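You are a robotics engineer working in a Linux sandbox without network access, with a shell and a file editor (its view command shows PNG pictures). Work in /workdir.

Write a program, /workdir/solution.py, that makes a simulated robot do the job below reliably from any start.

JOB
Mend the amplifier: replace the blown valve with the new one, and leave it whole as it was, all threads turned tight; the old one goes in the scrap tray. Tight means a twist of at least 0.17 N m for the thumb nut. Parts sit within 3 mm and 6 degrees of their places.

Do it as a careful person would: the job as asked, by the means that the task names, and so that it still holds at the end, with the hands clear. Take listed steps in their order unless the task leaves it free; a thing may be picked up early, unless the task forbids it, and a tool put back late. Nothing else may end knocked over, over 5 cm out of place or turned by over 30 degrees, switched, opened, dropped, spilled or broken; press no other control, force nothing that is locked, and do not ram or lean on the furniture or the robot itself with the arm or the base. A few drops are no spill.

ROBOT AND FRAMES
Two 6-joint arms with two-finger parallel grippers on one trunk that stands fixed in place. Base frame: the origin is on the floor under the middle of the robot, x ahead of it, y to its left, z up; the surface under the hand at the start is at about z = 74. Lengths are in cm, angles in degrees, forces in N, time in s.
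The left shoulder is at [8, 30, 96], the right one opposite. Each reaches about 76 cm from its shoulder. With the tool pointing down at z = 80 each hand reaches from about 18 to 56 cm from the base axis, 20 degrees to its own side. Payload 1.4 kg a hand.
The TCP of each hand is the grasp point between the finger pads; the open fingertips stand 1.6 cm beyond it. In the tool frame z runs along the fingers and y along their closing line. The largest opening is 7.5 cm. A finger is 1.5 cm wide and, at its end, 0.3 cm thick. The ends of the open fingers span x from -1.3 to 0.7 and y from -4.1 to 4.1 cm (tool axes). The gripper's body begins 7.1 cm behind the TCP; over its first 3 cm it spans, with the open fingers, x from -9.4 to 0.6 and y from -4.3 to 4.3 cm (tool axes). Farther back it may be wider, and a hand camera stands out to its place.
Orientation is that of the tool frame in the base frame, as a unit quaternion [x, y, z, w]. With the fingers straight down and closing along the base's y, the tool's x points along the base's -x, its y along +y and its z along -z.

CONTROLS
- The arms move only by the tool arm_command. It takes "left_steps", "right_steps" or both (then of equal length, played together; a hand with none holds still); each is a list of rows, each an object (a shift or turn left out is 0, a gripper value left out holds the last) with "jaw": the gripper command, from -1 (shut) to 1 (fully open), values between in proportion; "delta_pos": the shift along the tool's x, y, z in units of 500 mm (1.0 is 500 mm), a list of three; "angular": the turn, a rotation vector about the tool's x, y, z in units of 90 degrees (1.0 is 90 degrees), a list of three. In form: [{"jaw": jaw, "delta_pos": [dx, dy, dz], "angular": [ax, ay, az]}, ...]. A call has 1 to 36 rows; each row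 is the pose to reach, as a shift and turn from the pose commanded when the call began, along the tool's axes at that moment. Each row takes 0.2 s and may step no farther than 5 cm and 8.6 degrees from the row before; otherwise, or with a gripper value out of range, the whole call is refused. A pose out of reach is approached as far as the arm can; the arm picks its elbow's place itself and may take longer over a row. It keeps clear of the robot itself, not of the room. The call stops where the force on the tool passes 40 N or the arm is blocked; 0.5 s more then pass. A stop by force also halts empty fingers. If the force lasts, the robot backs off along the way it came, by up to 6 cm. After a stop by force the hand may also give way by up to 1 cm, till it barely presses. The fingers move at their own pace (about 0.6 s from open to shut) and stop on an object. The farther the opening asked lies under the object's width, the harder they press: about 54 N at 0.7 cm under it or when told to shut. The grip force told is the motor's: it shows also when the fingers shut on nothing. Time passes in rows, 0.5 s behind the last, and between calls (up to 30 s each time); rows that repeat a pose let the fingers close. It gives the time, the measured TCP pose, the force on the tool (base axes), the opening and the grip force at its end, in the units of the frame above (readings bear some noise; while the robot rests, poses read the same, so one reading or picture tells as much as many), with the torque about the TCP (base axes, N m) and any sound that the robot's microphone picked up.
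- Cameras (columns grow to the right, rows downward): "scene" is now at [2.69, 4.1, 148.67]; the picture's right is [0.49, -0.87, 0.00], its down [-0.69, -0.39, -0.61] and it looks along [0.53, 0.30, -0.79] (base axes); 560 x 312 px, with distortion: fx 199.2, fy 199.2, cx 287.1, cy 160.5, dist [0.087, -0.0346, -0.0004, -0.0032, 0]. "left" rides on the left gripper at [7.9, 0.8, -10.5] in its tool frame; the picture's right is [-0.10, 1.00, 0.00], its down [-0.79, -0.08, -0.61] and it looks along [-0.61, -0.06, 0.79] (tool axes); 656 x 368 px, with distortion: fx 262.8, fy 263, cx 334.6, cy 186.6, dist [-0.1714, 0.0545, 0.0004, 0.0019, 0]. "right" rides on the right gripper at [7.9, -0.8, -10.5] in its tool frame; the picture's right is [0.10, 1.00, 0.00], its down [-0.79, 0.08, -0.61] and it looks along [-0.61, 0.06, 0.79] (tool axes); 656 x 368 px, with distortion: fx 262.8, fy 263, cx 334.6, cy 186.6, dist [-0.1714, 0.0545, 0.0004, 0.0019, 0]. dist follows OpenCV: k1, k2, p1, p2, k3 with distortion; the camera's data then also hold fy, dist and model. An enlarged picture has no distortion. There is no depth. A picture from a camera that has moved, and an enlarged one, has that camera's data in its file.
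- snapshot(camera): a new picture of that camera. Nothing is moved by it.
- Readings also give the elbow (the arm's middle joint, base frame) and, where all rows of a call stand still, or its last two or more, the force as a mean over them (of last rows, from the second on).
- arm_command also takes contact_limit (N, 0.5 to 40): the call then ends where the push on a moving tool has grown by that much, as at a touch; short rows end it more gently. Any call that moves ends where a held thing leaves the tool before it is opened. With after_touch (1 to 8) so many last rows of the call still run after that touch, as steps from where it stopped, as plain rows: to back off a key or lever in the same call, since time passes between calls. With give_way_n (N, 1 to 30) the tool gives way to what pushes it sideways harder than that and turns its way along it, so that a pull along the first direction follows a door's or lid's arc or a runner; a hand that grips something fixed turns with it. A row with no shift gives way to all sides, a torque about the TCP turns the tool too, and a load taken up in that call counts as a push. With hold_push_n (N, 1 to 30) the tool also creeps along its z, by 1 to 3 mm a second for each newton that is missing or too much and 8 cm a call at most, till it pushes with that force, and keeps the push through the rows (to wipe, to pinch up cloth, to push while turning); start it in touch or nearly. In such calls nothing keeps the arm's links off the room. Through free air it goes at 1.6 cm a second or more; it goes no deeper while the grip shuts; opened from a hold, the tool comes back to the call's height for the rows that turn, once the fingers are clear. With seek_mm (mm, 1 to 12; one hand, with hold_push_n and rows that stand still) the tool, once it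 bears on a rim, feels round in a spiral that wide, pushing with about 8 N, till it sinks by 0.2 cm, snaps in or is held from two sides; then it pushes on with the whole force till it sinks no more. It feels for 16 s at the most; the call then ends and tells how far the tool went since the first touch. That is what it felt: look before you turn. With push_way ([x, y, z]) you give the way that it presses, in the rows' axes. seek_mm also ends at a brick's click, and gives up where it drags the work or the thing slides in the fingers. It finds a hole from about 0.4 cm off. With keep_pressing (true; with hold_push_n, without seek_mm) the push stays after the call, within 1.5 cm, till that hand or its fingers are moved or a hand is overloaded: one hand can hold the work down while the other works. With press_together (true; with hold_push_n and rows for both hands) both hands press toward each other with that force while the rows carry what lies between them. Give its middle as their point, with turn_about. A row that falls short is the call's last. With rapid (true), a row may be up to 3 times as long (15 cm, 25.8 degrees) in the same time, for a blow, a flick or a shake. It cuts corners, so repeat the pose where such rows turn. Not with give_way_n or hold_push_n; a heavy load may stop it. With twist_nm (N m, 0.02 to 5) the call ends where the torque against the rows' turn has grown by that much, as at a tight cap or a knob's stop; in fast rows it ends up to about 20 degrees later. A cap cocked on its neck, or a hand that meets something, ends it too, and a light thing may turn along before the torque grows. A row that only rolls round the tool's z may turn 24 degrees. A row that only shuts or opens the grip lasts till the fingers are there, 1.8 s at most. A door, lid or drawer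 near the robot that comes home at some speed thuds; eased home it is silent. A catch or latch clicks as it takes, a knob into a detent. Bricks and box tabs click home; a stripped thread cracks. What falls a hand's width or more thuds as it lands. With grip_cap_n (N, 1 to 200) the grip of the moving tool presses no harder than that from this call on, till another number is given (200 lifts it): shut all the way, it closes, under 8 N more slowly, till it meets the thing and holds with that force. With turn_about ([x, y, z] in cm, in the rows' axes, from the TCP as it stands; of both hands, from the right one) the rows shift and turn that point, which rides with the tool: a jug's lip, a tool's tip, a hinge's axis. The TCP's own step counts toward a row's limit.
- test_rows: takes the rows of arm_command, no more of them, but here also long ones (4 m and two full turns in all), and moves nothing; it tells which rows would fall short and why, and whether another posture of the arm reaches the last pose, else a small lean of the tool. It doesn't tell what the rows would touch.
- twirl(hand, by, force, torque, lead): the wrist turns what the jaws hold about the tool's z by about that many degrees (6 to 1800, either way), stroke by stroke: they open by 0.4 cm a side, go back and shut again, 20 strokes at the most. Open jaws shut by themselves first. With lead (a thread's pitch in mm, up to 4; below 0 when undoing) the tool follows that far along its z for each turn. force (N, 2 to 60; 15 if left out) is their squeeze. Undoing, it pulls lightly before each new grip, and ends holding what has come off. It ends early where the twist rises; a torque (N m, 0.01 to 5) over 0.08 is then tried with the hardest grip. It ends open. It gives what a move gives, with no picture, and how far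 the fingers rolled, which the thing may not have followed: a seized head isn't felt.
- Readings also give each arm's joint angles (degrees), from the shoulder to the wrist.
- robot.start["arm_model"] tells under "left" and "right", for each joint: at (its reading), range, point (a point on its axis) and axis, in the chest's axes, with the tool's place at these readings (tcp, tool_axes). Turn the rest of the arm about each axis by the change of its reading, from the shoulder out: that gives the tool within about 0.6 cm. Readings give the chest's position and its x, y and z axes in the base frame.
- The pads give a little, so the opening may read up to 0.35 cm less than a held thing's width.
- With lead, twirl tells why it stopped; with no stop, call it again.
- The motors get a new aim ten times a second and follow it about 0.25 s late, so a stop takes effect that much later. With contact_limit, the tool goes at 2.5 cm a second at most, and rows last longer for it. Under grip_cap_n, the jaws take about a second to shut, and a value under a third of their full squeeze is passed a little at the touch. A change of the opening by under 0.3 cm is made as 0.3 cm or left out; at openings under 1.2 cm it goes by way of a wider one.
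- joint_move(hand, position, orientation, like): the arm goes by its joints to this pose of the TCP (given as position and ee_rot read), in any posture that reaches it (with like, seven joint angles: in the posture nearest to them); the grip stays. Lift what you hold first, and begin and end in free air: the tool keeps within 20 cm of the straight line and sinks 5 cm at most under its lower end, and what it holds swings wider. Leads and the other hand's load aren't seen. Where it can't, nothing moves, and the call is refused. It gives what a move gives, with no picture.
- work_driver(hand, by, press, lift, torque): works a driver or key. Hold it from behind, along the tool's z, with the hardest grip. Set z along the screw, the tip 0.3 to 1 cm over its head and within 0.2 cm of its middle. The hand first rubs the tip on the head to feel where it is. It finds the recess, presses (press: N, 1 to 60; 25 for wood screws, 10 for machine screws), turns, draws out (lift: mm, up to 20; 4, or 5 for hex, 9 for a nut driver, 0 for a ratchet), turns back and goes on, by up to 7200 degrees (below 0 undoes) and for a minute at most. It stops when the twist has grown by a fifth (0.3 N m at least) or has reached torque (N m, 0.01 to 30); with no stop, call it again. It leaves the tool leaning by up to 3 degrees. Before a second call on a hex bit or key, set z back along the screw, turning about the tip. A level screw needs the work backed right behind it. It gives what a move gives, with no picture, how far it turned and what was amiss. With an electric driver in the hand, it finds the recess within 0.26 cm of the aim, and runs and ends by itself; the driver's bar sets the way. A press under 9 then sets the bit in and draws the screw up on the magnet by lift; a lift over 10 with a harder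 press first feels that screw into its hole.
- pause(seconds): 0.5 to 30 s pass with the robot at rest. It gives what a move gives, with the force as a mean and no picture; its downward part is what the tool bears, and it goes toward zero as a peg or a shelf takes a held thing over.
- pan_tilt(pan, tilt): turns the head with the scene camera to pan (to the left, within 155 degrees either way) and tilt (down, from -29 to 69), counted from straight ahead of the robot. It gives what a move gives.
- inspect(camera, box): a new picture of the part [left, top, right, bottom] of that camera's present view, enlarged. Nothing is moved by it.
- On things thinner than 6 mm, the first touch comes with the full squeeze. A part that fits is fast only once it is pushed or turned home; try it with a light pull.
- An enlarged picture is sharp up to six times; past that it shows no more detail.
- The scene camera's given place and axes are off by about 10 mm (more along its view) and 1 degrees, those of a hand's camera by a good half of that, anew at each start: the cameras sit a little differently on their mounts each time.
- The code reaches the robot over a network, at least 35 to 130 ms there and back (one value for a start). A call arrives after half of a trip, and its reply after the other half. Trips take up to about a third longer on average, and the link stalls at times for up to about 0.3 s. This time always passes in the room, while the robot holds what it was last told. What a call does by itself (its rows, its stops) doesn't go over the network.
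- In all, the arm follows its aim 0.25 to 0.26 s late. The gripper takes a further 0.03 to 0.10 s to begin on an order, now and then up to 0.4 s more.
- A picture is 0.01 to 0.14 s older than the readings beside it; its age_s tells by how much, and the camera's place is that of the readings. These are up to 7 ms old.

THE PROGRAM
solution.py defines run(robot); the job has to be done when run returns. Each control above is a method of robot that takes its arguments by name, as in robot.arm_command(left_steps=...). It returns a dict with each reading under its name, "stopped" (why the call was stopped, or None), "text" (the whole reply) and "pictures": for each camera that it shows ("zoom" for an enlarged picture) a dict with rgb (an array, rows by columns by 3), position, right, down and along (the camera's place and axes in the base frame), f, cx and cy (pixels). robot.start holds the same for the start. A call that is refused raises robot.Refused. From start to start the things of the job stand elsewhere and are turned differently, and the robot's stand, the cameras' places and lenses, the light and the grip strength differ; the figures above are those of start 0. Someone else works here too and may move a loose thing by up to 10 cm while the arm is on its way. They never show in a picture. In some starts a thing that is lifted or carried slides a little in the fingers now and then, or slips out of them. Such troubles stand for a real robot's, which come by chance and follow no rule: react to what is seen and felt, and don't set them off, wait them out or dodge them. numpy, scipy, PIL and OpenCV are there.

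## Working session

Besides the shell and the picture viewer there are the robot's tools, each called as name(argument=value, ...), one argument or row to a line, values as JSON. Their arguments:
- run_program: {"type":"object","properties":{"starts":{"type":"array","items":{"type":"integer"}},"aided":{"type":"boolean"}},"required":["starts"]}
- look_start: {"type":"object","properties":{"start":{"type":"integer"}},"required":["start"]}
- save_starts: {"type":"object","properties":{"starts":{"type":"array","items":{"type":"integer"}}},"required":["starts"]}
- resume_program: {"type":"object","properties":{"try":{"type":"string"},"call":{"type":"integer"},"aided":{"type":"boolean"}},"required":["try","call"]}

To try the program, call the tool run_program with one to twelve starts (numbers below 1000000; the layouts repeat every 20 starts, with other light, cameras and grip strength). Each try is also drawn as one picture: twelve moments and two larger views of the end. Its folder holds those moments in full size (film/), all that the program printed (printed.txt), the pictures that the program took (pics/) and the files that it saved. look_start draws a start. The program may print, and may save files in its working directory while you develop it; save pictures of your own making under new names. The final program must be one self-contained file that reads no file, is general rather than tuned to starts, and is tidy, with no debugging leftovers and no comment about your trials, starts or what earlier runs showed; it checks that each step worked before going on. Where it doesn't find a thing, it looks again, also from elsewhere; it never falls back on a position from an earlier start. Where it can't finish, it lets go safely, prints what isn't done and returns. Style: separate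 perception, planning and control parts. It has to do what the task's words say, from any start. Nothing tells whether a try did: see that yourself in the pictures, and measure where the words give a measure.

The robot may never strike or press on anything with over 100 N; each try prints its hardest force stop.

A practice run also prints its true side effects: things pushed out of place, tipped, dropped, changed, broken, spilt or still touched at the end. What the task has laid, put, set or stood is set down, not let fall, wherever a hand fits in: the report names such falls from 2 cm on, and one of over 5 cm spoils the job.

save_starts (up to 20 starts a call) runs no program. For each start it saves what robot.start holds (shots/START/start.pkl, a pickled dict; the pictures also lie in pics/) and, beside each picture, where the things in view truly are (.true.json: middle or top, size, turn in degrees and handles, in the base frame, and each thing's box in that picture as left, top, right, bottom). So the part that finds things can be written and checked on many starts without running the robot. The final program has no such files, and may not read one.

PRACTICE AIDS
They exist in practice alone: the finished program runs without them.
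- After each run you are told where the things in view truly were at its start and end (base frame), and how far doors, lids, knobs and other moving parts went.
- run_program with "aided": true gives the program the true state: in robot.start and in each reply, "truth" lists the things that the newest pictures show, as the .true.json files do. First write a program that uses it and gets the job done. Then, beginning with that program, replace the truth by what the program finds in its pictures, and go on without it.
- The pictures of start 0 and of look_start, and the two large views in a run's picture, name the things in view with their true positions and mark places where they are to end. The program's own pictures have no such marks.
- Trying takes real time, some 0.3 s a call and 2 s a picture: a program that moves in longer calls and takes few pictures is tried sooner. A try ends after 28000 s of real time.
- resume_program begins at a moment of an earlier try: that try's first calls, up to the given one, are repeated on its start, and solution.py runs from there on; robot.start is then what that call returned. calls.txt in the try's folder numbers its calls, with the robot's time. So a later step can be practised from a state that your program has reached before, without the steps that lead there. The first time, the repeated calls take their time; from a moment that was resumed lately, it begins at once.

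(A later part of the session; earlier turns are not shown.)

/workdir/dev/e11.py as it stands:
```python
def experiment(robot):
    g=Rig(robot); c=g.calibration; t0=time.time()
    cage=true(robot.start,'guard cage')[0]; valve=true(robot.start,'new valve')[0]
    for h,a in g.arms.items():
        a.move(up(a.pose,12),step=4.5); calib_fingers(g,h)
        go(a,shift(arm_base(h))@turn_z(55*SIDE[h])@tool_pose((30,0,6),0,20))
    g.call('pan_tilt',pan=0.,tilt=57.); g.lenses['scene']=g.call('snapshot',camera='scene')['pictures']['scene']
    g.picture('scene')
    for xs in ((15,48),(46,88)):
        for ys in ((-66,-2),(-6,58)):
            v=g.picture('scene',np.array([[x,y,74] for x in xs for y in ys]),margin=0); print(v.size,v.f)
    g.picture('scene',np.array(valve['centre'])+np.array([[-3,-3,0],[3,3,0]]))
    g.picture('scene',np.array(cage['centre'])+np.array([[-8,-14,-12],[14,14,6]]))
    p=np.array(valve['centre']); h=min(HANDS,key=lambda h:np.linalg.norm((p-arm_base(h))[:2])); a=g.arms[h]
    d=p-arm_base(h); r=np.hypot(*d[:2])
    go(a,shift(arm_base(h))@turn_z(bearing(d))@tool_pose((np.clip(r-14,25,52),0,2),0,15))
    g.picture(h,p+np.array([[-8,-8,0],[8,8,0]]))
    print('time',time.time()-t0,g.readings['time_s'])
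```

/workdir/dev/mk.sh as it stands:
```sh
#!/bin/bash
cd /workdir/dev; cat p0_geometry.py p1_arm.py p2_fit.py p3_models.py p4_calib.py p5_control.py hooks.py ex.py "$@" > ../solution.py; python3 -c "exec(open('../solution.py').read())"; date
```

run_program(
  starts=[21,22,23,24,25,26,27,28,29,30],
  aided=true,
)

```text
start 21: the program ran to its end; ended at 13 s after 17 calls; force stops 0; side effects: none; picture: runs/016_start21/film.png
truly, at the start (base frame, cm): valve amplifier middle [44.7, 15.1, 82.6], turned -63.0 degrees; guard cage middle [41.3, 13.3, 85.7], turned -63.0 degrees; new valve middle [80.1, -17.9, 75.6], turned -71.0 degrees; valve shield middle [41.3, 13.3, 83.8], turned -63.0 degrees; thumb nut middle [38.2, 19.4, 90.6], turned -63.0 degrees; thumb nut middle [44.4, 7.3, 90.6], turned -63.0 degrees; scrap tray top [63.5, -9.3, 74.4], turned -41.0 degrees; scrap tray middle [63.5, -9.3, 75.5], turned 139.0 degrees; leaflet middle [78.1, 28.1, 87.3], turned -52.0 degrees
truly, at the end (base frame, cm): valve amplifier middle [44.7, 15.1, 82.6], turned -63.0 degrees; guard cage middle [41.3, 13.3, 85.7], turned -63.0 degrees; new valve middle [80.1, -17.9, 75.6], turned -71.0 degrees; valve shield middle [41.3, 13.3, 83.8], turned -63.0 degrees; thumb nut middle [38.2, 19.4, 90.6], turned -63.0 degrees; thumb nut middle [44.4, 7.3, 90.6], turned -63.0 degrees; scrap tray top [63.5, -9.3, 74.4], turned -41.0 degrees; scrap tray middle [63.5, -9.3, 75.5], turned 139.0 degrees; valve stand middle [79.1, -6.0, 74.9], turned -45.0 degrees; transistor middle [88.2, -32.0, 74.7], turned -45.0 degrees; white jack socket middle [92.3, -27.7, 74.7], turned -45.0 degrees; transistor middle [88.3, -40.7, 74.7], turned -45.0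 degrees; yellow potentiometer middle [92.6, -36.4, 75.7], turned -45.0 degrees; black jack socket middle [96.8, -23.7, 74.7], turned -45.0 degrees
mount left 0.98 [ 0.17 -0.11 -0.1   0.03  0.09 -0.03]
mount right 0.79 [-0.42 -0.21  0.15  0.26 -0.14  0.4 ]
[560 312] 572.4
[560 312] 582.9
[560 312] 723.5
[560 312] 731.4
   margin -25.278527308830633
time 21.206660270690918 13.1

start 22: the program ran to its end; ended at 14 s after 17 calls; force stops 0; side effects: none; picture: runs/016_start22/film.png
truly, at the start (base frame, cm): valve amplifier middle [50.6, 18.9, 82.6], turned -100.0 degrees; guard cage middle [46.8, 19.6, 85.7], turned -100.0 degrees; new valve middle [63.1, -8.2, 75.5], turned -149.0 degrees; valve shield middle [46.8, 19.6, 83.8], turned -100.0 degrees; thumb nut middle [48.0, 26.3, 90.6], turned -100.0 degrees; thumb nut middle [45.6, 12.9, 90.6], turned -100.0 degrees; scrap tray top [42.7, -10.8, 74.4], turned 90.0 degrees; transistor middle [44.7, -35.0, 74.7], turned -90.0 degrees; transistor middle [38.7, -41.2, 74.7], turned -90.0 degrees; yellow potentiometer middle [44.7, -41.2, 75.7], turned -90.0 degrees; white jack socket middle [50.7, -34.8, 74.7], turned -90.0 degrees; blue potentiometer middle [50.7, -41.2, 75.7], turned -90.0 degrees; black jack socket middle [56.7, -35.2, 74.7], turned -90.0 degrees; pedal battery middle [37.7, -48.2, 74.8], turned -90.0 degrees; scrap tray middle [42.7, -10.8, 75.5], turned -90.0 degrees; circuit board middle [49.2, -48.2, 75.6], turned -90.0 degrees
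truly, at the end (base frame, cm): valve amplifier middle [50.6, 18.9, 82.6], turned -100.0 degrees; guard cage middle [46.8, 19.6, 85.7], turned -100.0 degrees; new valve middle [63.1, -8.2, 75.5], turned -149.0 degrees; valve shield middle [46.8, 19.6, 83.8], turned -100.0 degrees; thumb nut middle [48.0, 26.3, 90.6], turned -100.0 degrees; thumb nut middle [45.6, 12.9, 90.6], turned -100.0 degrees; scrap tray top [42.7, -10.8, 74.4], turned 90.0 degrees; valve stand middle [56.7, -10.2, 74.9], turned -90.0 degrees; scrap tray middle [42.7, -10.8, 75.5], turned -90.0 degrees; black jack socket middle [56.7, -35.2, 74.7], turned -90.0 degrees; leaflet middle [81.8, 9.0, 87.3], turned -103.0 degrees; pedal battery middle [37.7, -48.2, 74.8], turned -90.0 degrees
mount left 0.97 [ 0.44  0.02 -0.4   0.3   0.08 -0.02]
mount right 1.0 [ 0.35 -0.41  0.85 -0.58 -0.21 -0.38]
[560 312] 571.3
[560 312] 584.3
[560 312] 718.1
[560 312] 732.9
time 22.49009394645691 14.4

start 23: the program ran to its end; ended at 14 s after 17 calls; force stops 0; side effects: none; picture: runs/016_start23/film.png
truly, at the start (base frame, cm): valve amplifier middle [41.4, 11.6, 82.6], turned -74.0 degrees; guard cage middle [37.7, 10.6, 85.7], turned -74.0 degrees; new valve middle [64.3, -11.8, 75.5], turned 54.0 degrees; valve shield middle [37.7, 10.6, 83.8], turned -74.0 degrees; thumb nut middle [35.9, 17.1, 90.6], turned -74.0 degrees; thumb nut middle [39.6, 4.0, 90.6], turned -74.0 degrees; scrap tray top [37.7, -15.8, 74.4], turned 90.0 degrees; transistor middle [39.7, -40.0, 74.7], turned -90.0 degrees; white jack socket middle [45.7, -39.8, 74.7], turned -90.0 degrees; scrap tray middle [37.7, -15.8, 75.5], turned -90.0 degrees; black jack socket middle [51.7, -40.2, 74.7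], turned -90.0 degrees; yellow potentiometer middle [39.7, -46.2, 75.7], turned -90.0 degrees; blue potentiometer middle [45.7, -46.2, 75.7], turned -90.0 degrees; transistor middle [33.7, -46.2, 74.7], turned -90.0 degrees; valve stand middle [51.7, -15.2, 74.9], turned -90.0 degrees; red potentiometer middle [51.7, -46.2, 75.7], turned -90.0 degrees
truly, at the end (base frame, cm): valve amplifier middle [41.4, 11.6, 82.6], turned -74.0 degrees; guard cage middle [37.7, 10.6, 85.7], turned -74.0 degrees; new valve middle [64.3, -11.8, 75.5], turned 54.0 degrees; valve shield middle [37.7, 10.6, 83.8], turned -74.0 degrees; thumb nut middle [35.9, 17.1, 90.6], turned -74.0 degrees; thumb nut middle [39.6, 4.0, 90.6], turned -74.0 degrees; scrap tray top [37.7, -15.8, 74.4], turned 90.0 degrees; valve stand middle [51.7, -15.2, 74.9], turned -90.0 degrees; scrap tray middle [37.7, -15.8, 75.5], turned -90.0 degrees; leaflet middle [68.5, 15.6, 87.3], turned -85.0 degrees
mount left 1.0 [ 0.51  0.27  0.16  0.39  0.11 -0.26]
mount right 1.0 [-0.37 -0.25 -1.09 -0.08 -0.01  0.16]
[560 312] 577.2
[560 312] 581.5
[560 312] 719.2
[560 312] 726.5
time 20.31320333480835 13.9

start 24: the program ran to its end; ended at 13 s after 17 calls; force stops 0; side effects: none; picture: runs/016_start24/film.png
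truly, at the start (base frame, cm): valve amplifier middle [47.0, -12.7, 82.6], turned -173.0 degrees; guard cage middle [46.6, -9.0, 85.7], turned -173.0 degrees; new valve middle [42.4, -36.1, 75.6], turned -168.0 degrees; valve shield middle [46.6, -9.0, 83.8], turned -173.0 degrees; thumb nut middle [53.4, -8.2, 90.6], turned -173.0 degrees; thumb nut middle [39.8, -9.7, 90.6], turned -173.0 degrees; scrap tray top [22.6, -30.8, 74.4], turned 45.0 degrees; valve stand middle [32.9, -40.2, 74.9], turned -135.0 degrees; scrap tray middle [22.6, -30.8, 75.5], turned -135.0 degrees; leaflet middle [67.1, -39.8, 87.3], turned -142.0 degrees; black jack socket middle [15.2, -57.9, 74.7], turned -135.0 degrees; white jack socket middle [11.2, -53.4, 74.7], turned -135.0 degrees; red potentiometer middle [11.0, -62.2, 75.7], turned -135.0 degrees; blue potentiometer middle [6.7, -57.9, 75.7], turned -135.0 degrees
truly, at the end (base frame, cm): valve amplifier middle [47.0, -12.7, 82.6], turned -173.0 degrees; guard cage middle [46.6, -9.0, 85.7], turned -173.0 degrees; new valve middle [42.4, -36.1, 75.6], turned -168.0 degrees; valve shield middle [46.6, -9.0, 83.8], turned -173.0 degrees; thumb nut middle [53.4, -8.2, 90.6], turned -173.0 degrees; thumb nut middle [39.8, -9.7, 90.6], turned -173.0 degrees; scrap tray top [22.6, -30.8, 74.4], turned 45.0 degrees; valve stand middle [32.9, -40.2, 74.9], turned -135.0 degrees; scrap tray middle [22.6, -30.8, 75.5], turned -135.0 degrees; black jack socket middle [15.2, -57.9, 74.7], turned -135.0 degrees; leaflet middle [67.1, -39.8, 87.3], turned -142.0 degrees
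mount left 0.93 [ 0.38 -0.47  0.6  -0.37  0.09 -0.44]
mount right 0.96 [ 0.02 -0.42 -0.11 -0.52 -0.2   0.7 ]
[560 312] 574.9
[560 312] 584.6
[560 312] 718.8
[560 312] 726.6
time 18.35854434967041 12.5

start 25: the program ran to its end; ended at 15 s after 17 calls; force stops 0; side effects: none; picture: runs/016_start25/film.png
truly, at the start (base frame, cm): valve amplifier middle [47.5, 12.4, 82.6], turned -94.0 degrees; guard cage middle [43.7, 12.7, 85.7], turned -94.0 degrees; new valve middle [70.9, 3.0, 75.5], turned 70.0 degrees; valve shield middle [43.7, 12.7, 83.8], turned -94.0 degrees; thumb nut middle [44.2, 19.5, 90.6], turned -94.0 degrees; thumb nut middle [43.2, 5.9, 90.6], turned -94.0 degrees; scrap tray top [64.1, -13.5, 74.4], turned 124.0 degrees; scrap tray middle [64.1, -13.5, 75.5], turned -56.0 degrees; leaflet middle [74.5, 28.3, 87.3], turned -57.0 degrees; valve stand middle [72.1, -6.0, 74.9], turned -45.0 degrees; transistor middle [81.1, -32.0, 74.7], turned -45.0 degrees
truly, at the end (base frame, cm): valve amplifier middle [47.5, 12.4, 82.6], turned -94.0 degrees; guard cage middle [43.7, 12.7, 85.7], turned -94.0 degrees; new valve middle [70.9, 3.0, 75.5], turned 70.0 degrees; valve shield middle [43.7, 12.7, 83.8], turned -94.0 degrees; thumb nut middle [44.2, 19.5, 90.6], turned -94.0 degrees; thumb nut middle [43.2, 5.9, 90.6], turned -94.0 degrees; scrap tray top [64.1, -13.5, 74.4], turned 124.0 degrees; leaflet middle [74.5, 28.3, 87.3], turned -57.0 degrees; valve stand middle [72.1, -6.0, 74.9], turned -45.0 degrees; scrap tray middle [64.1, -13.5, 75.5], turned -56.0 degrees
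mount left 0.93 [0.3  0.13 0.85 0.05 0.19 0.29]
mount right 0.72 [-0.08  0.6  -0.24  0.66 -0.07  0.16]
[560 312] 573.8
[560 312] 583.6
[560 312] 720.8
[560 312] 737.7
   margin -25.278527308830633
time 20.95089364051819 14.8

start 26: the program ran to its end; ended at 13 s after 17 calls; force stops 0; side effects: none; picture: runs/016_start26/film.png
truly, at the start (base frame, cm): valve amplifier middle [46.1, 17.4, 82.6], turned -100.0 degrees; guard cage middle [42.4, 18.0, 85.7], turned -100.0 degrees; new valve middle [50.1, -14.4, 75.5], turned 80.0 degrees; valve shield middle [42.4, 18.0, 83.8], turned -100.0 degrees; thumb nut middle [43.5, 24.7, 90.6], turned -100.0 degrees; thumb nut middle [41.2, 11.3, 90.6], turned -100.0 degrees; scrap tray top [43.1, -5.1, 74.4], turned 7.0 degrees; transistor middle [44.7, -40.0, 74.7], turned -90.0 degrees; white jack socket middle [50.7, -39.8, 74.7], turned -90.0 degrees; transistor middle [38.7, -46.2, 74.7], turned -90.0 degrees; yellow potentiometer middle [44.7, -46.2, 75.7], turned -90.0 degrees; blue potentiometer middle [50.7, -46.2, 75.7], turned -90.0 degrees; valve stand middle [56.9, -15.2, 74.9], turned -90.0 degrees; red potentiometer middle [56.7, -46.2, 75.7], turned -90.0 degrees; pedal battery middle [37.7, -53.2, 74.8], turned -90.0 degrees; circuit board middle [49.2, -53.2, 75.6], turned -90.0 degrees
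truly, at the end (base frame, cm): valve amplifier middle [46.1, 17.4, 82.6], turned -100.0 degrees; guard cage middle [42.4, 18.0, 85.7], turned -100.0 degrees; new valve middle [50.1, -14.4, 75.5], turned 80.0 degrees; valve shield middle [42.4, 18.0, 83.8], turned -100.0 degrees; thumb nut middle [43.5, 24.7, 90.6], turned -100.0 degrees; thumb nut middle [41.2, 11.3, 90.6], turned -100.0 degrees; scrap tray top [43.1, -5.1, 74.4], turned 7.0 degrees; scrap tray middle [43.1, -5.1, 75.5], turned -173.0 degrees; valve stand middle [56.9, -15.2, 74.9], turned -90.0 degrees; transistor middle [44.7, -40.0, 74.7], turned -90.0 degrees; white jack socket middle [50.7, -39.8, 74.7], turned -90.0 degrees; yellow potentiometer middle [44.7, -46.2, 75.7], turned -90.0 degrees; black jack socket middle [56.7, -40.2, 74.7], turned -90.0 degrees; blue potentiometer middle [50.7, -46.2, 75.7], turned -90.0 degrees; red potentiometer middle [56.7, -46.2, 75.7], turned -90.0 degrees; pedal battery middle [37.7, -53.2, 74.8], turned -90.0 degrees
mount left 0.94 [ 0.16 -0.46  0.03 -0.18  0.01 -0.26]
mount right 0.99 [-0.38 -0.26 -0.14 -0.84  0.21  0.2 ]
[560 312] 575.0
[560 312] 584.0
[560 312] 718.1
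[560 312] 732.4
time 17.96620011329651 12.8

start 27: the program ran to its end; ended at 14 s after 17 calls; force stops 0; side effects: none; picture: runs/016_start27/film.png
truly, at the start (base frame, cm): valve amplifier middle [52.9, 12.4, 82.6], turned -82.0 degrees; guard cage middle [49.1, 11.9, 85.7], turned -82.0 degrees; new valve middle [61.8, -6.6, 75.6], turned 150.0 degrees; valve shield middle [49.1, 11.9, 83.8], turned -82.0 degrees; thumb nut middle [48.2, 18.7, 90.6], turned -82.0 degrees; thumb nut middle [50.0, 5.2, 90.6], turned -82.0 degrees; scrap tray top [42.2, -19.9, 74.4], turned -72.0 degrees; scrap tray middle [42.2, -19.9, 75.5], turned 108.0 degrees; valve stand middle [56.7, -25.2, 74.9], turned -90.0 degrees; transistor middle [44.7, -50.0, 74.7], turned -90.0 degrees; white jack socket middle [50.7, -49.8, 74.7], turned -90.0 degrees; black jack socket middle [56.7, -50.2, 74.7], turned -90.0 degrees; transistor middle [38.7, -56.2, 74.7], turned -90.0 degrees; yellow potentiometer middle [44.7, -56.2, 75.7], turned -90.0 degrees; blue potentiometer middle [50.7, -56.2, 75.7], turned -90.0 degrees; red potentiometer middle [56.7, -56.2, 75.7], turned -90.0 degrees
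truly, at the end (base frame, cm): valve amplifier middle [52.9, 12.4, 82.6], turned -82.0 degrees; guard cage middle [49.1, 11.9, 85.7], turned -82.0 degrees; new valve middle [61.8, -6.6, 75.6], turned 150.0 degrees; valve shield middle [49.1, 11.9, 83.8], turned -82.0 degrees; thumb nut middle [48.2, 18.7, 90.6], turned -82.0 degrees; thumb nut middle [50.0, 5.2, 90.6], turned -82.0 degrees; scrap tray top [42.2, -19.9, 74.4], turned -72.0 degrees; scrap tray middle [42.2, -19.9, 75.5], turned 108.0 degrees; valve stand middle [56.7, -25.2, 74.9], turned -90.0 degrees; leaflet middle [83.3, -2.6, 87.3], turned -82.0 degrees
mount left 0.92 [ 0.18 -0.07 -0.35 -0.56 -0.13  0.08]
mount right 1.0 [-0.03 -0.1   1.18  0.1  -0.23  0.07]
[560 312] 577.4
[560 312] 582.8
[560 312] 713.8
[560 312] 730.0
time 23.146061897277832 13.8

start 28: the program ran to its end; ended at 15 s after 17 calls; force stops 0; side effects: none; picture: runs/016_start28/film.png
truly, at the start (base frame, cm): valve amplifier middle [48.5, 28.4, 82.6], turned -79.0 degrees; guard cage middle [44.8, 27.7, 85.7], turned -79.0 degrees; new valve middle [62.8, 9.4, 75.6], turned -177.0 degrees; valve shield middle [44.8, 27.7, 83.8], turned -79.0 degrees; thumb nut middle [46.0, 21.0, 90.6], turned -79.0 degrees; scrap tray top [47.7, -5.8, 74.4], turned 90.0 degrees; transistor middle [43.7, -36.2, 74.7], turned -90.0 degrees; transistor middle [49.7, -30.0, 74.7], turned -90.0 degrees; yellow potentiometer middle [49.7, -36.2, 75.7], turned -90.0 degrees; pedal battery middle [42.7, -43.2, 74.8], turned -90.0 degrees; white jack socket middle [55.7, -29.8, 74.7], turned -90.0 degrees; blue potentiometer middle [55.7, -36.2, 75.7], turned -90.0 degrees; circuit board middle [54.2, -43.2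, 75.6], turned -90.0 degrees; parts rest middle [54.2, -43.2, 74.6], turned -90.0 degrees; black jack socket middle [61.7, -30.2, 74.7], turned -90.0 degrees; red potentiometer middle [61.7, -36.2, 75.7], turned -90.0 degrees
truly, at the end (base frame, cm): valve amplifier middle [48.5, 28.4, 82.6], turned -79.0 degrees; guard cage middle [44.8, 27.7, 85.7], turned -79.0 degrees; new valve middle [62.8, 9.4, 75.6], turned -177.0 degrees; valve shield middle [44.8, 27.7, 83.8], turned -79.0 degrees; thumb nut middle [46.0, 21.0, 90.6], turned -79.0 degrees; scrap tray top [47.7, -5.8, 74.4], turned 90.0 degrees; scrap tray middle [47.7, -5.8, 75.5], turned -90.0 degrees; valve stand middle [61.7, -5.2, 74.9], turned -90.0 degrees; pedal battery middle [42.7, -43.2, 74.8], turned -90.0 degrees; leaflet middle [82.8, 5.7, 87.3], turned -96.0 degrees; pedal base middle [54.2, -54.0, 75.0], turned -90.0 degrees; pedal cover middle [54.2, -64.8, 75.5], turned -90.0 degrees; yellow potentiometer middle [49.7, -36.2, 75.7], turned -90.0 degrees; circuit board middle [54.2, -43.2, 75.6], turned -90.0 degrees; parts rest middle [54.2, -43.2, 74.6], turned -90.0 degrees
mount left 0.93 [ 0.3  -0.17  0.34 -0.24 -0.06  0.35]
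mount right 0.98 [ 0.08 -0.15  0.59 -0.33 -0.33 -0.48]
[560 312] 571.4
[560 312] 580.4
[560 312] 718.7
[560 312] 733.0
time 20.914702892303467 14.9

start 29: the program ran to its end; ended at 15 s after 17 calls; force stops 0; side effects: none; picture: runs/016_start29/film.png
truly, at the start (base frame, cm): valve amplifier middle [47.7, 10.3, 82.6], turned -74.0 degrees; guard cage middle [44.0, 9.2, 85.7], turned -74.0 degrees; new valve middle [69.3, 15.0, 75.5], turned -141.0 degrees; valve shield middle [44.0, 9.2, 83.8], turned -74.0 degrees; thumb nut middle [42.1, 15.7, 90.6], turned -74.0 degrees; thumb nut middle [45.9, 2.7, 90.6], turned -74.0 degrees; scrap tray top [62.6, -9.3, 74.4], turned 135.0 degrees; scrap tray middle [62.6, -9.3, 75.5], turned -45.0 degrees; leaflet middle [73.8, 31.5, 87.3], turned -43.0 degrees; transistor middle [81.2, -33.6, 74.7], turned -45.0 degrees; transistor middle [81.1, -25.0, 74.7], turned -45.0 degrees
truly, at the end (base frame, cm): valve amplifier middle [47.7, 10.3, 82.6], turned -74.0 degrees; guard cage middle [44.0, 9.2, 85.7], turned -74.0 degrees; new valve middle [69.3, 15.0, 75.5], turned -141.0 degrees; valve shield middle [44.0, 9.2, 83.8], turned -74.0 degrees; thumb nut middle [42.1, 15.7, 90.6], turned -74.0 degrees; thumb nut middle [45.9, 2.7, 90.6], turned -74.0 degrees; scrap tray top [62.6, -9.3, 74.4], turned 135.0 degrees; leaflet middle [73.8, 31.5, 87.3], turned -43.0 degrees; valve stand middle [72.1, 1.1, 74.9], turned -45.0 degrees; scrap tray middle [62.6, -9.3, 75.5], turned -45.0 degrees
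mount left 0.98 [ 0.37 -0.5   0.85 -0.32  0.39  0.38]
mount right 0.8 [ 0.34  0.19 -0.61 -0.28  0.19 -0.07]
[560 312] 575.4
[560 312] 580.3
[560 312] 717.3
[560 312] 733.4
   margin -18.651645714702113
time 24.29743456840515 14.8

start 30: the program ran to its end; ended at 0 s after 0 calls; force stops 0; side effects: none; picture: runs/016_start30/film.png
truly, at the start (base frame, cm): valve amplifier middle [47.3, -28.7, 82.6], turned -149.0 degrees; guard cage middle [45.3, -25.4, 85.7], turned -149.0 degrees; valve shield middle [45.3, -25.4, 83.8], turned -149.0 degrees; thumb nut middle [51.1, -21.9, 90.6], turned -149.0 degrees; thumb nut middle [39.5, -29.0, 90.6], turned -149.0 degrees; scrap tray top [26.1, -48.4, 74.4], turned 45.0 degrees; scrap tray middle [26.1, -48.4, 75.5], turned -135.0 degrees; valve stand middle [36.4, -57.9, 74.9], turned -135.0 degrees
truly, at the end (base frame, cm): valve amplifier middle [47.3, -28.7, 82.6], turned -149.0 degrees; guard cage middle [45.3, -25.4, 85.7], turned -149.0 degrees; valve shield middle [45.3, -25.4, 83.8], turned -149.0 degrees; thumb nut middle [51.1, -21.9, 90.6], turned -149.0 degrees; thumb nut middle [39.5, -29.0, 90.6], turned -149.0 degrees; scrap tray top [26.1, -48.4, 74.4], turned 45.0 degrees; scrap tray middle [26.1, -48.4, 75.5], turned -135.0 degrees; valve stand middle [36.4, -57.9, 74.9], turned -135.0 degrees
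Traceback (most recent call last):
  File "solution.py", line 919, in run
    try: experiment(robot)
         ~~~~~~~~~~^^^^^^^
  File "solution.py", line 1030, in experiment
    cage=true(robot.start,'guard cage')[0]; valve=true(robot.start,'new valve')[0]
                                                  ~~~~~~~~~~~~~~~~~~~~~~~~~~~~~^^^
IndexError: list index out of range
```

```bash
cd /workdir; ls runs | tail -12; tail -n 1 runs/*_start2?/printed.txt
```

```text
014_start0
015_start0
016_start21
016_start22
016_start23
016_start24
016_start25
016_start26
016_start27
016_start28
016_start29
016_start30
==> runs/016_start21/printed.txt <==
time 21.206660270690918 13.1

==> runs/016_start22/printed.txt <==
time 22.49009394645691 14.4

==> runs/016_start23/printed.txt <==
time 20.31320333480835 13.9

==> runs/016_start24/printed.txt <==
time 18.35854434967041 12.5

==> runs/016_start25/printed.txt <==
time 20.95089364051819 14.8

==> runs/016_start26/printed.txt <==
time 17.96620011329651 12.8

==> runs/016_start27/printed.txt <==
time 23.146061897277832 13.8

==> runs/016_start28/printed.txt <==
time 20.914702892303467 14.9

==> runs/016_start29/printed.txt <==
time 24.29743456840515 14.8
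```

```bash
cd /workdir; for s in 21 22 23 24 25 26 27 28 29 30; do stat -c '%y %n' runs/016_start$s/printed.txt runs/016_start$s/log.pkl runs/016_start$s/film.png 2>/dev/null| cut -c12-19,36- | tr '\n' ' '; echo; done; ls -la runs/016_start21 runs/016_start21/pics | head -50
cd dev; sed -i "s/valve=true(robot.start,'new valve')\[0\]/valve=None/; s/^    g.picture('scene')$/    g.picture('scene'); valve=true(g.readings,'new valve')[0]/" e11.py; sed -i "s/; print(v.size,v.f)//" e11.py;  sed -i "s/np.clip(r-14,25,52)/np.clip(r-14,25,46)/" e11.py; sed -i "s/    print('time',time.time()-t0,g.readings\['time_s'\])/    print('time',t0%10000,time.time()%10000,g.readings['time_s'])/" e11.py; ./mk.sh e11.py
```

```text
02:10:14 runs/016_start21/printed.txt 02:10:14 runs/016_start21/log.pkl 00:00:00 runs/016_start21/film.png 
02:10:14 runs/016_start22/printed.txt 02:10:14 runs/016_start22/log.pkl 00:00:00 runs/016_start22/film.png 
02:10:50 runs/016_start23/printed.txt 02:10:50 runs/016_start23/log.pkl 00:00:00 runs/016_start23/film.png 
02:10:50 runs/016_start24/printed.txt 02:10:50 runs/016_start24/log.pkl 00:00:00 runs/016_start24/film.png 
02:09:38 runs/016_start25/printed.txt 02:09:38 runs/016_start25/log.pkl 00:00:00 runs/016_start25/film.png 
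02:09:36 runs/016_start26/printed.txt 02:09:36 runs/016_start26/log.pkl 00:00:00 runs/016_start26/film.png 
02:10:12 runs/016_start27/printed.txt 02:10:12 runs/016_start27/log.pkl 00:00:00 runs/016_start27/film.png 
02:09:37 runs/016_start28/printed.txt 02:09:37 runs/016_start28/log.pkl 00:00:00 runs/016_start28/film.png 
02:10:19 runs/016_start29/printed.txt 02:10:19 runs/016_start29/log.pkl 00:00:00 runs/016_start29/film.png 
02:09:18 runs/016_start30/printed.txt 02:09:18 runs/016_start30/log.pkl 00:00:00 runs/016_start30/film.png 
runs/016_start21:
total 6884
drwxr-xr-x  4 agent agent    4096 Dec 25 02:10 .
drwxr-xr-x 26 agent agent    4096 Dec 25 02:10 ..
-rw-r--r--  1 agent agent     304 Jan  1  1970 calls.txt
drwxr-xr-x  2 agent agent    4096 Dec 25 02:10 film
-rw-r--r--  1 agent agent 1052200 Jan  1  1970 film.png
-rw-r--r--  1 agent agent 5917316 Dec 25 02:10 log.pkl
drwxr-xr-x  2 agent agent    4096 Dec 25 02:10 pics
-rw-r--r--  1 agent agent     232 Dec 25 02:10 printed.txt
-rw-r--r--  1 agent agent   50085 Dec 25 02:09 solution.py

runs/016_start21/pics:
total 4308
drwxr-xr-x 2 agent agent   4096 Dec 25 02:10 .
drwxr-xr-x 4 agent agent   4096 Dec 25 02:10 ..
-rw-r--r-- 1 agent agent    274 Jan  1  1970 000_left.json
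-rw-r--r-- 1 agent agent 346442 Jan  1  1970 000_left.png
-rw-r--r-- 1 agent agent    272 Jan  1  1970 000_right.json
-rw-r--r-- 1 agent agent 335848 Jan  1  1970 000_right.png
-rw-r--r-- 1 agent agent    271 Jan  1  1970 000_scene.json
-rw-r--r-- 1 agent agent 297772 Jan  1  1970 000_scene.png
-rw-r--r-- 1 agent agent    197 Jan  1  1970 002_zoom.json
-rw-r--r-- 1 agent agent 362978 Jan  1  1970 002_zoom.png
-rw-r--r-- 1 agent agent    197 Jan  1  1970 005_zoom.json
-rw-r--r-- 1 agent agent 334950 Jan  1  1970 005_zoom.png
-rw-r--r-- 1 agent agent    270 Jan  1  1970 009_scene.json
-rw-r--r-- 1 agent agent 297242 Jan  1  1970 009_scene.png
-rw-r--r-- 1 agent agent    191 Jan  1  1970 010_zoom.json
-rw-r--r-- 1 agent agent 308727 Jan  1  1970 010_zoom.png
-rw-r--r-- 1 agent agent    189 Jan  1  1970 011_zoom.json
-rw-r--r-- 1 agent agent 276686 Jan  1  1970 011_zoom.png
-rw-r--r-- 1 agent agent    189 Jan  1  1970 012_zoom.json
-rw-r--r-- 1 agent agent 278709 Jan  1  1970 012_zoom.png
-rw-r--r-- 1 agent agent    190 Jan  1  1970 013_zoom.json
-rw-r--r-- 1 agent agent 284549 Jan  1  1970 013_zoom.png
-rw-r--r-- 1 agent agent    191 Jan  1  1970 014_zoom.json
-rw-r--r-- 1 agent agent 307446 Jan  1  1970 014_zoom.png
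-rw-r--r-- 1 agent agent    191 Jan  1  1970 015_zoom.json
-rw-r--r-- 1 agent agent 272694 Jan  1  1970 015_zoom.png
-rw-r--r-- 1 agent agent    191 Jan  1  1970 016_zoom.json
-rw-r--r-- 1 agent agent 297585 Jan  1  1970 016_zoom.png
-rw-r--r-- 1 agent agent    197 Jan  1  1970 018_zoom.json
-rw-r--r-- 1 agent agent 315979 Jan  1  1970 018_zoom.png
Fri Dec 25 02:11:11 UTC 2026
```

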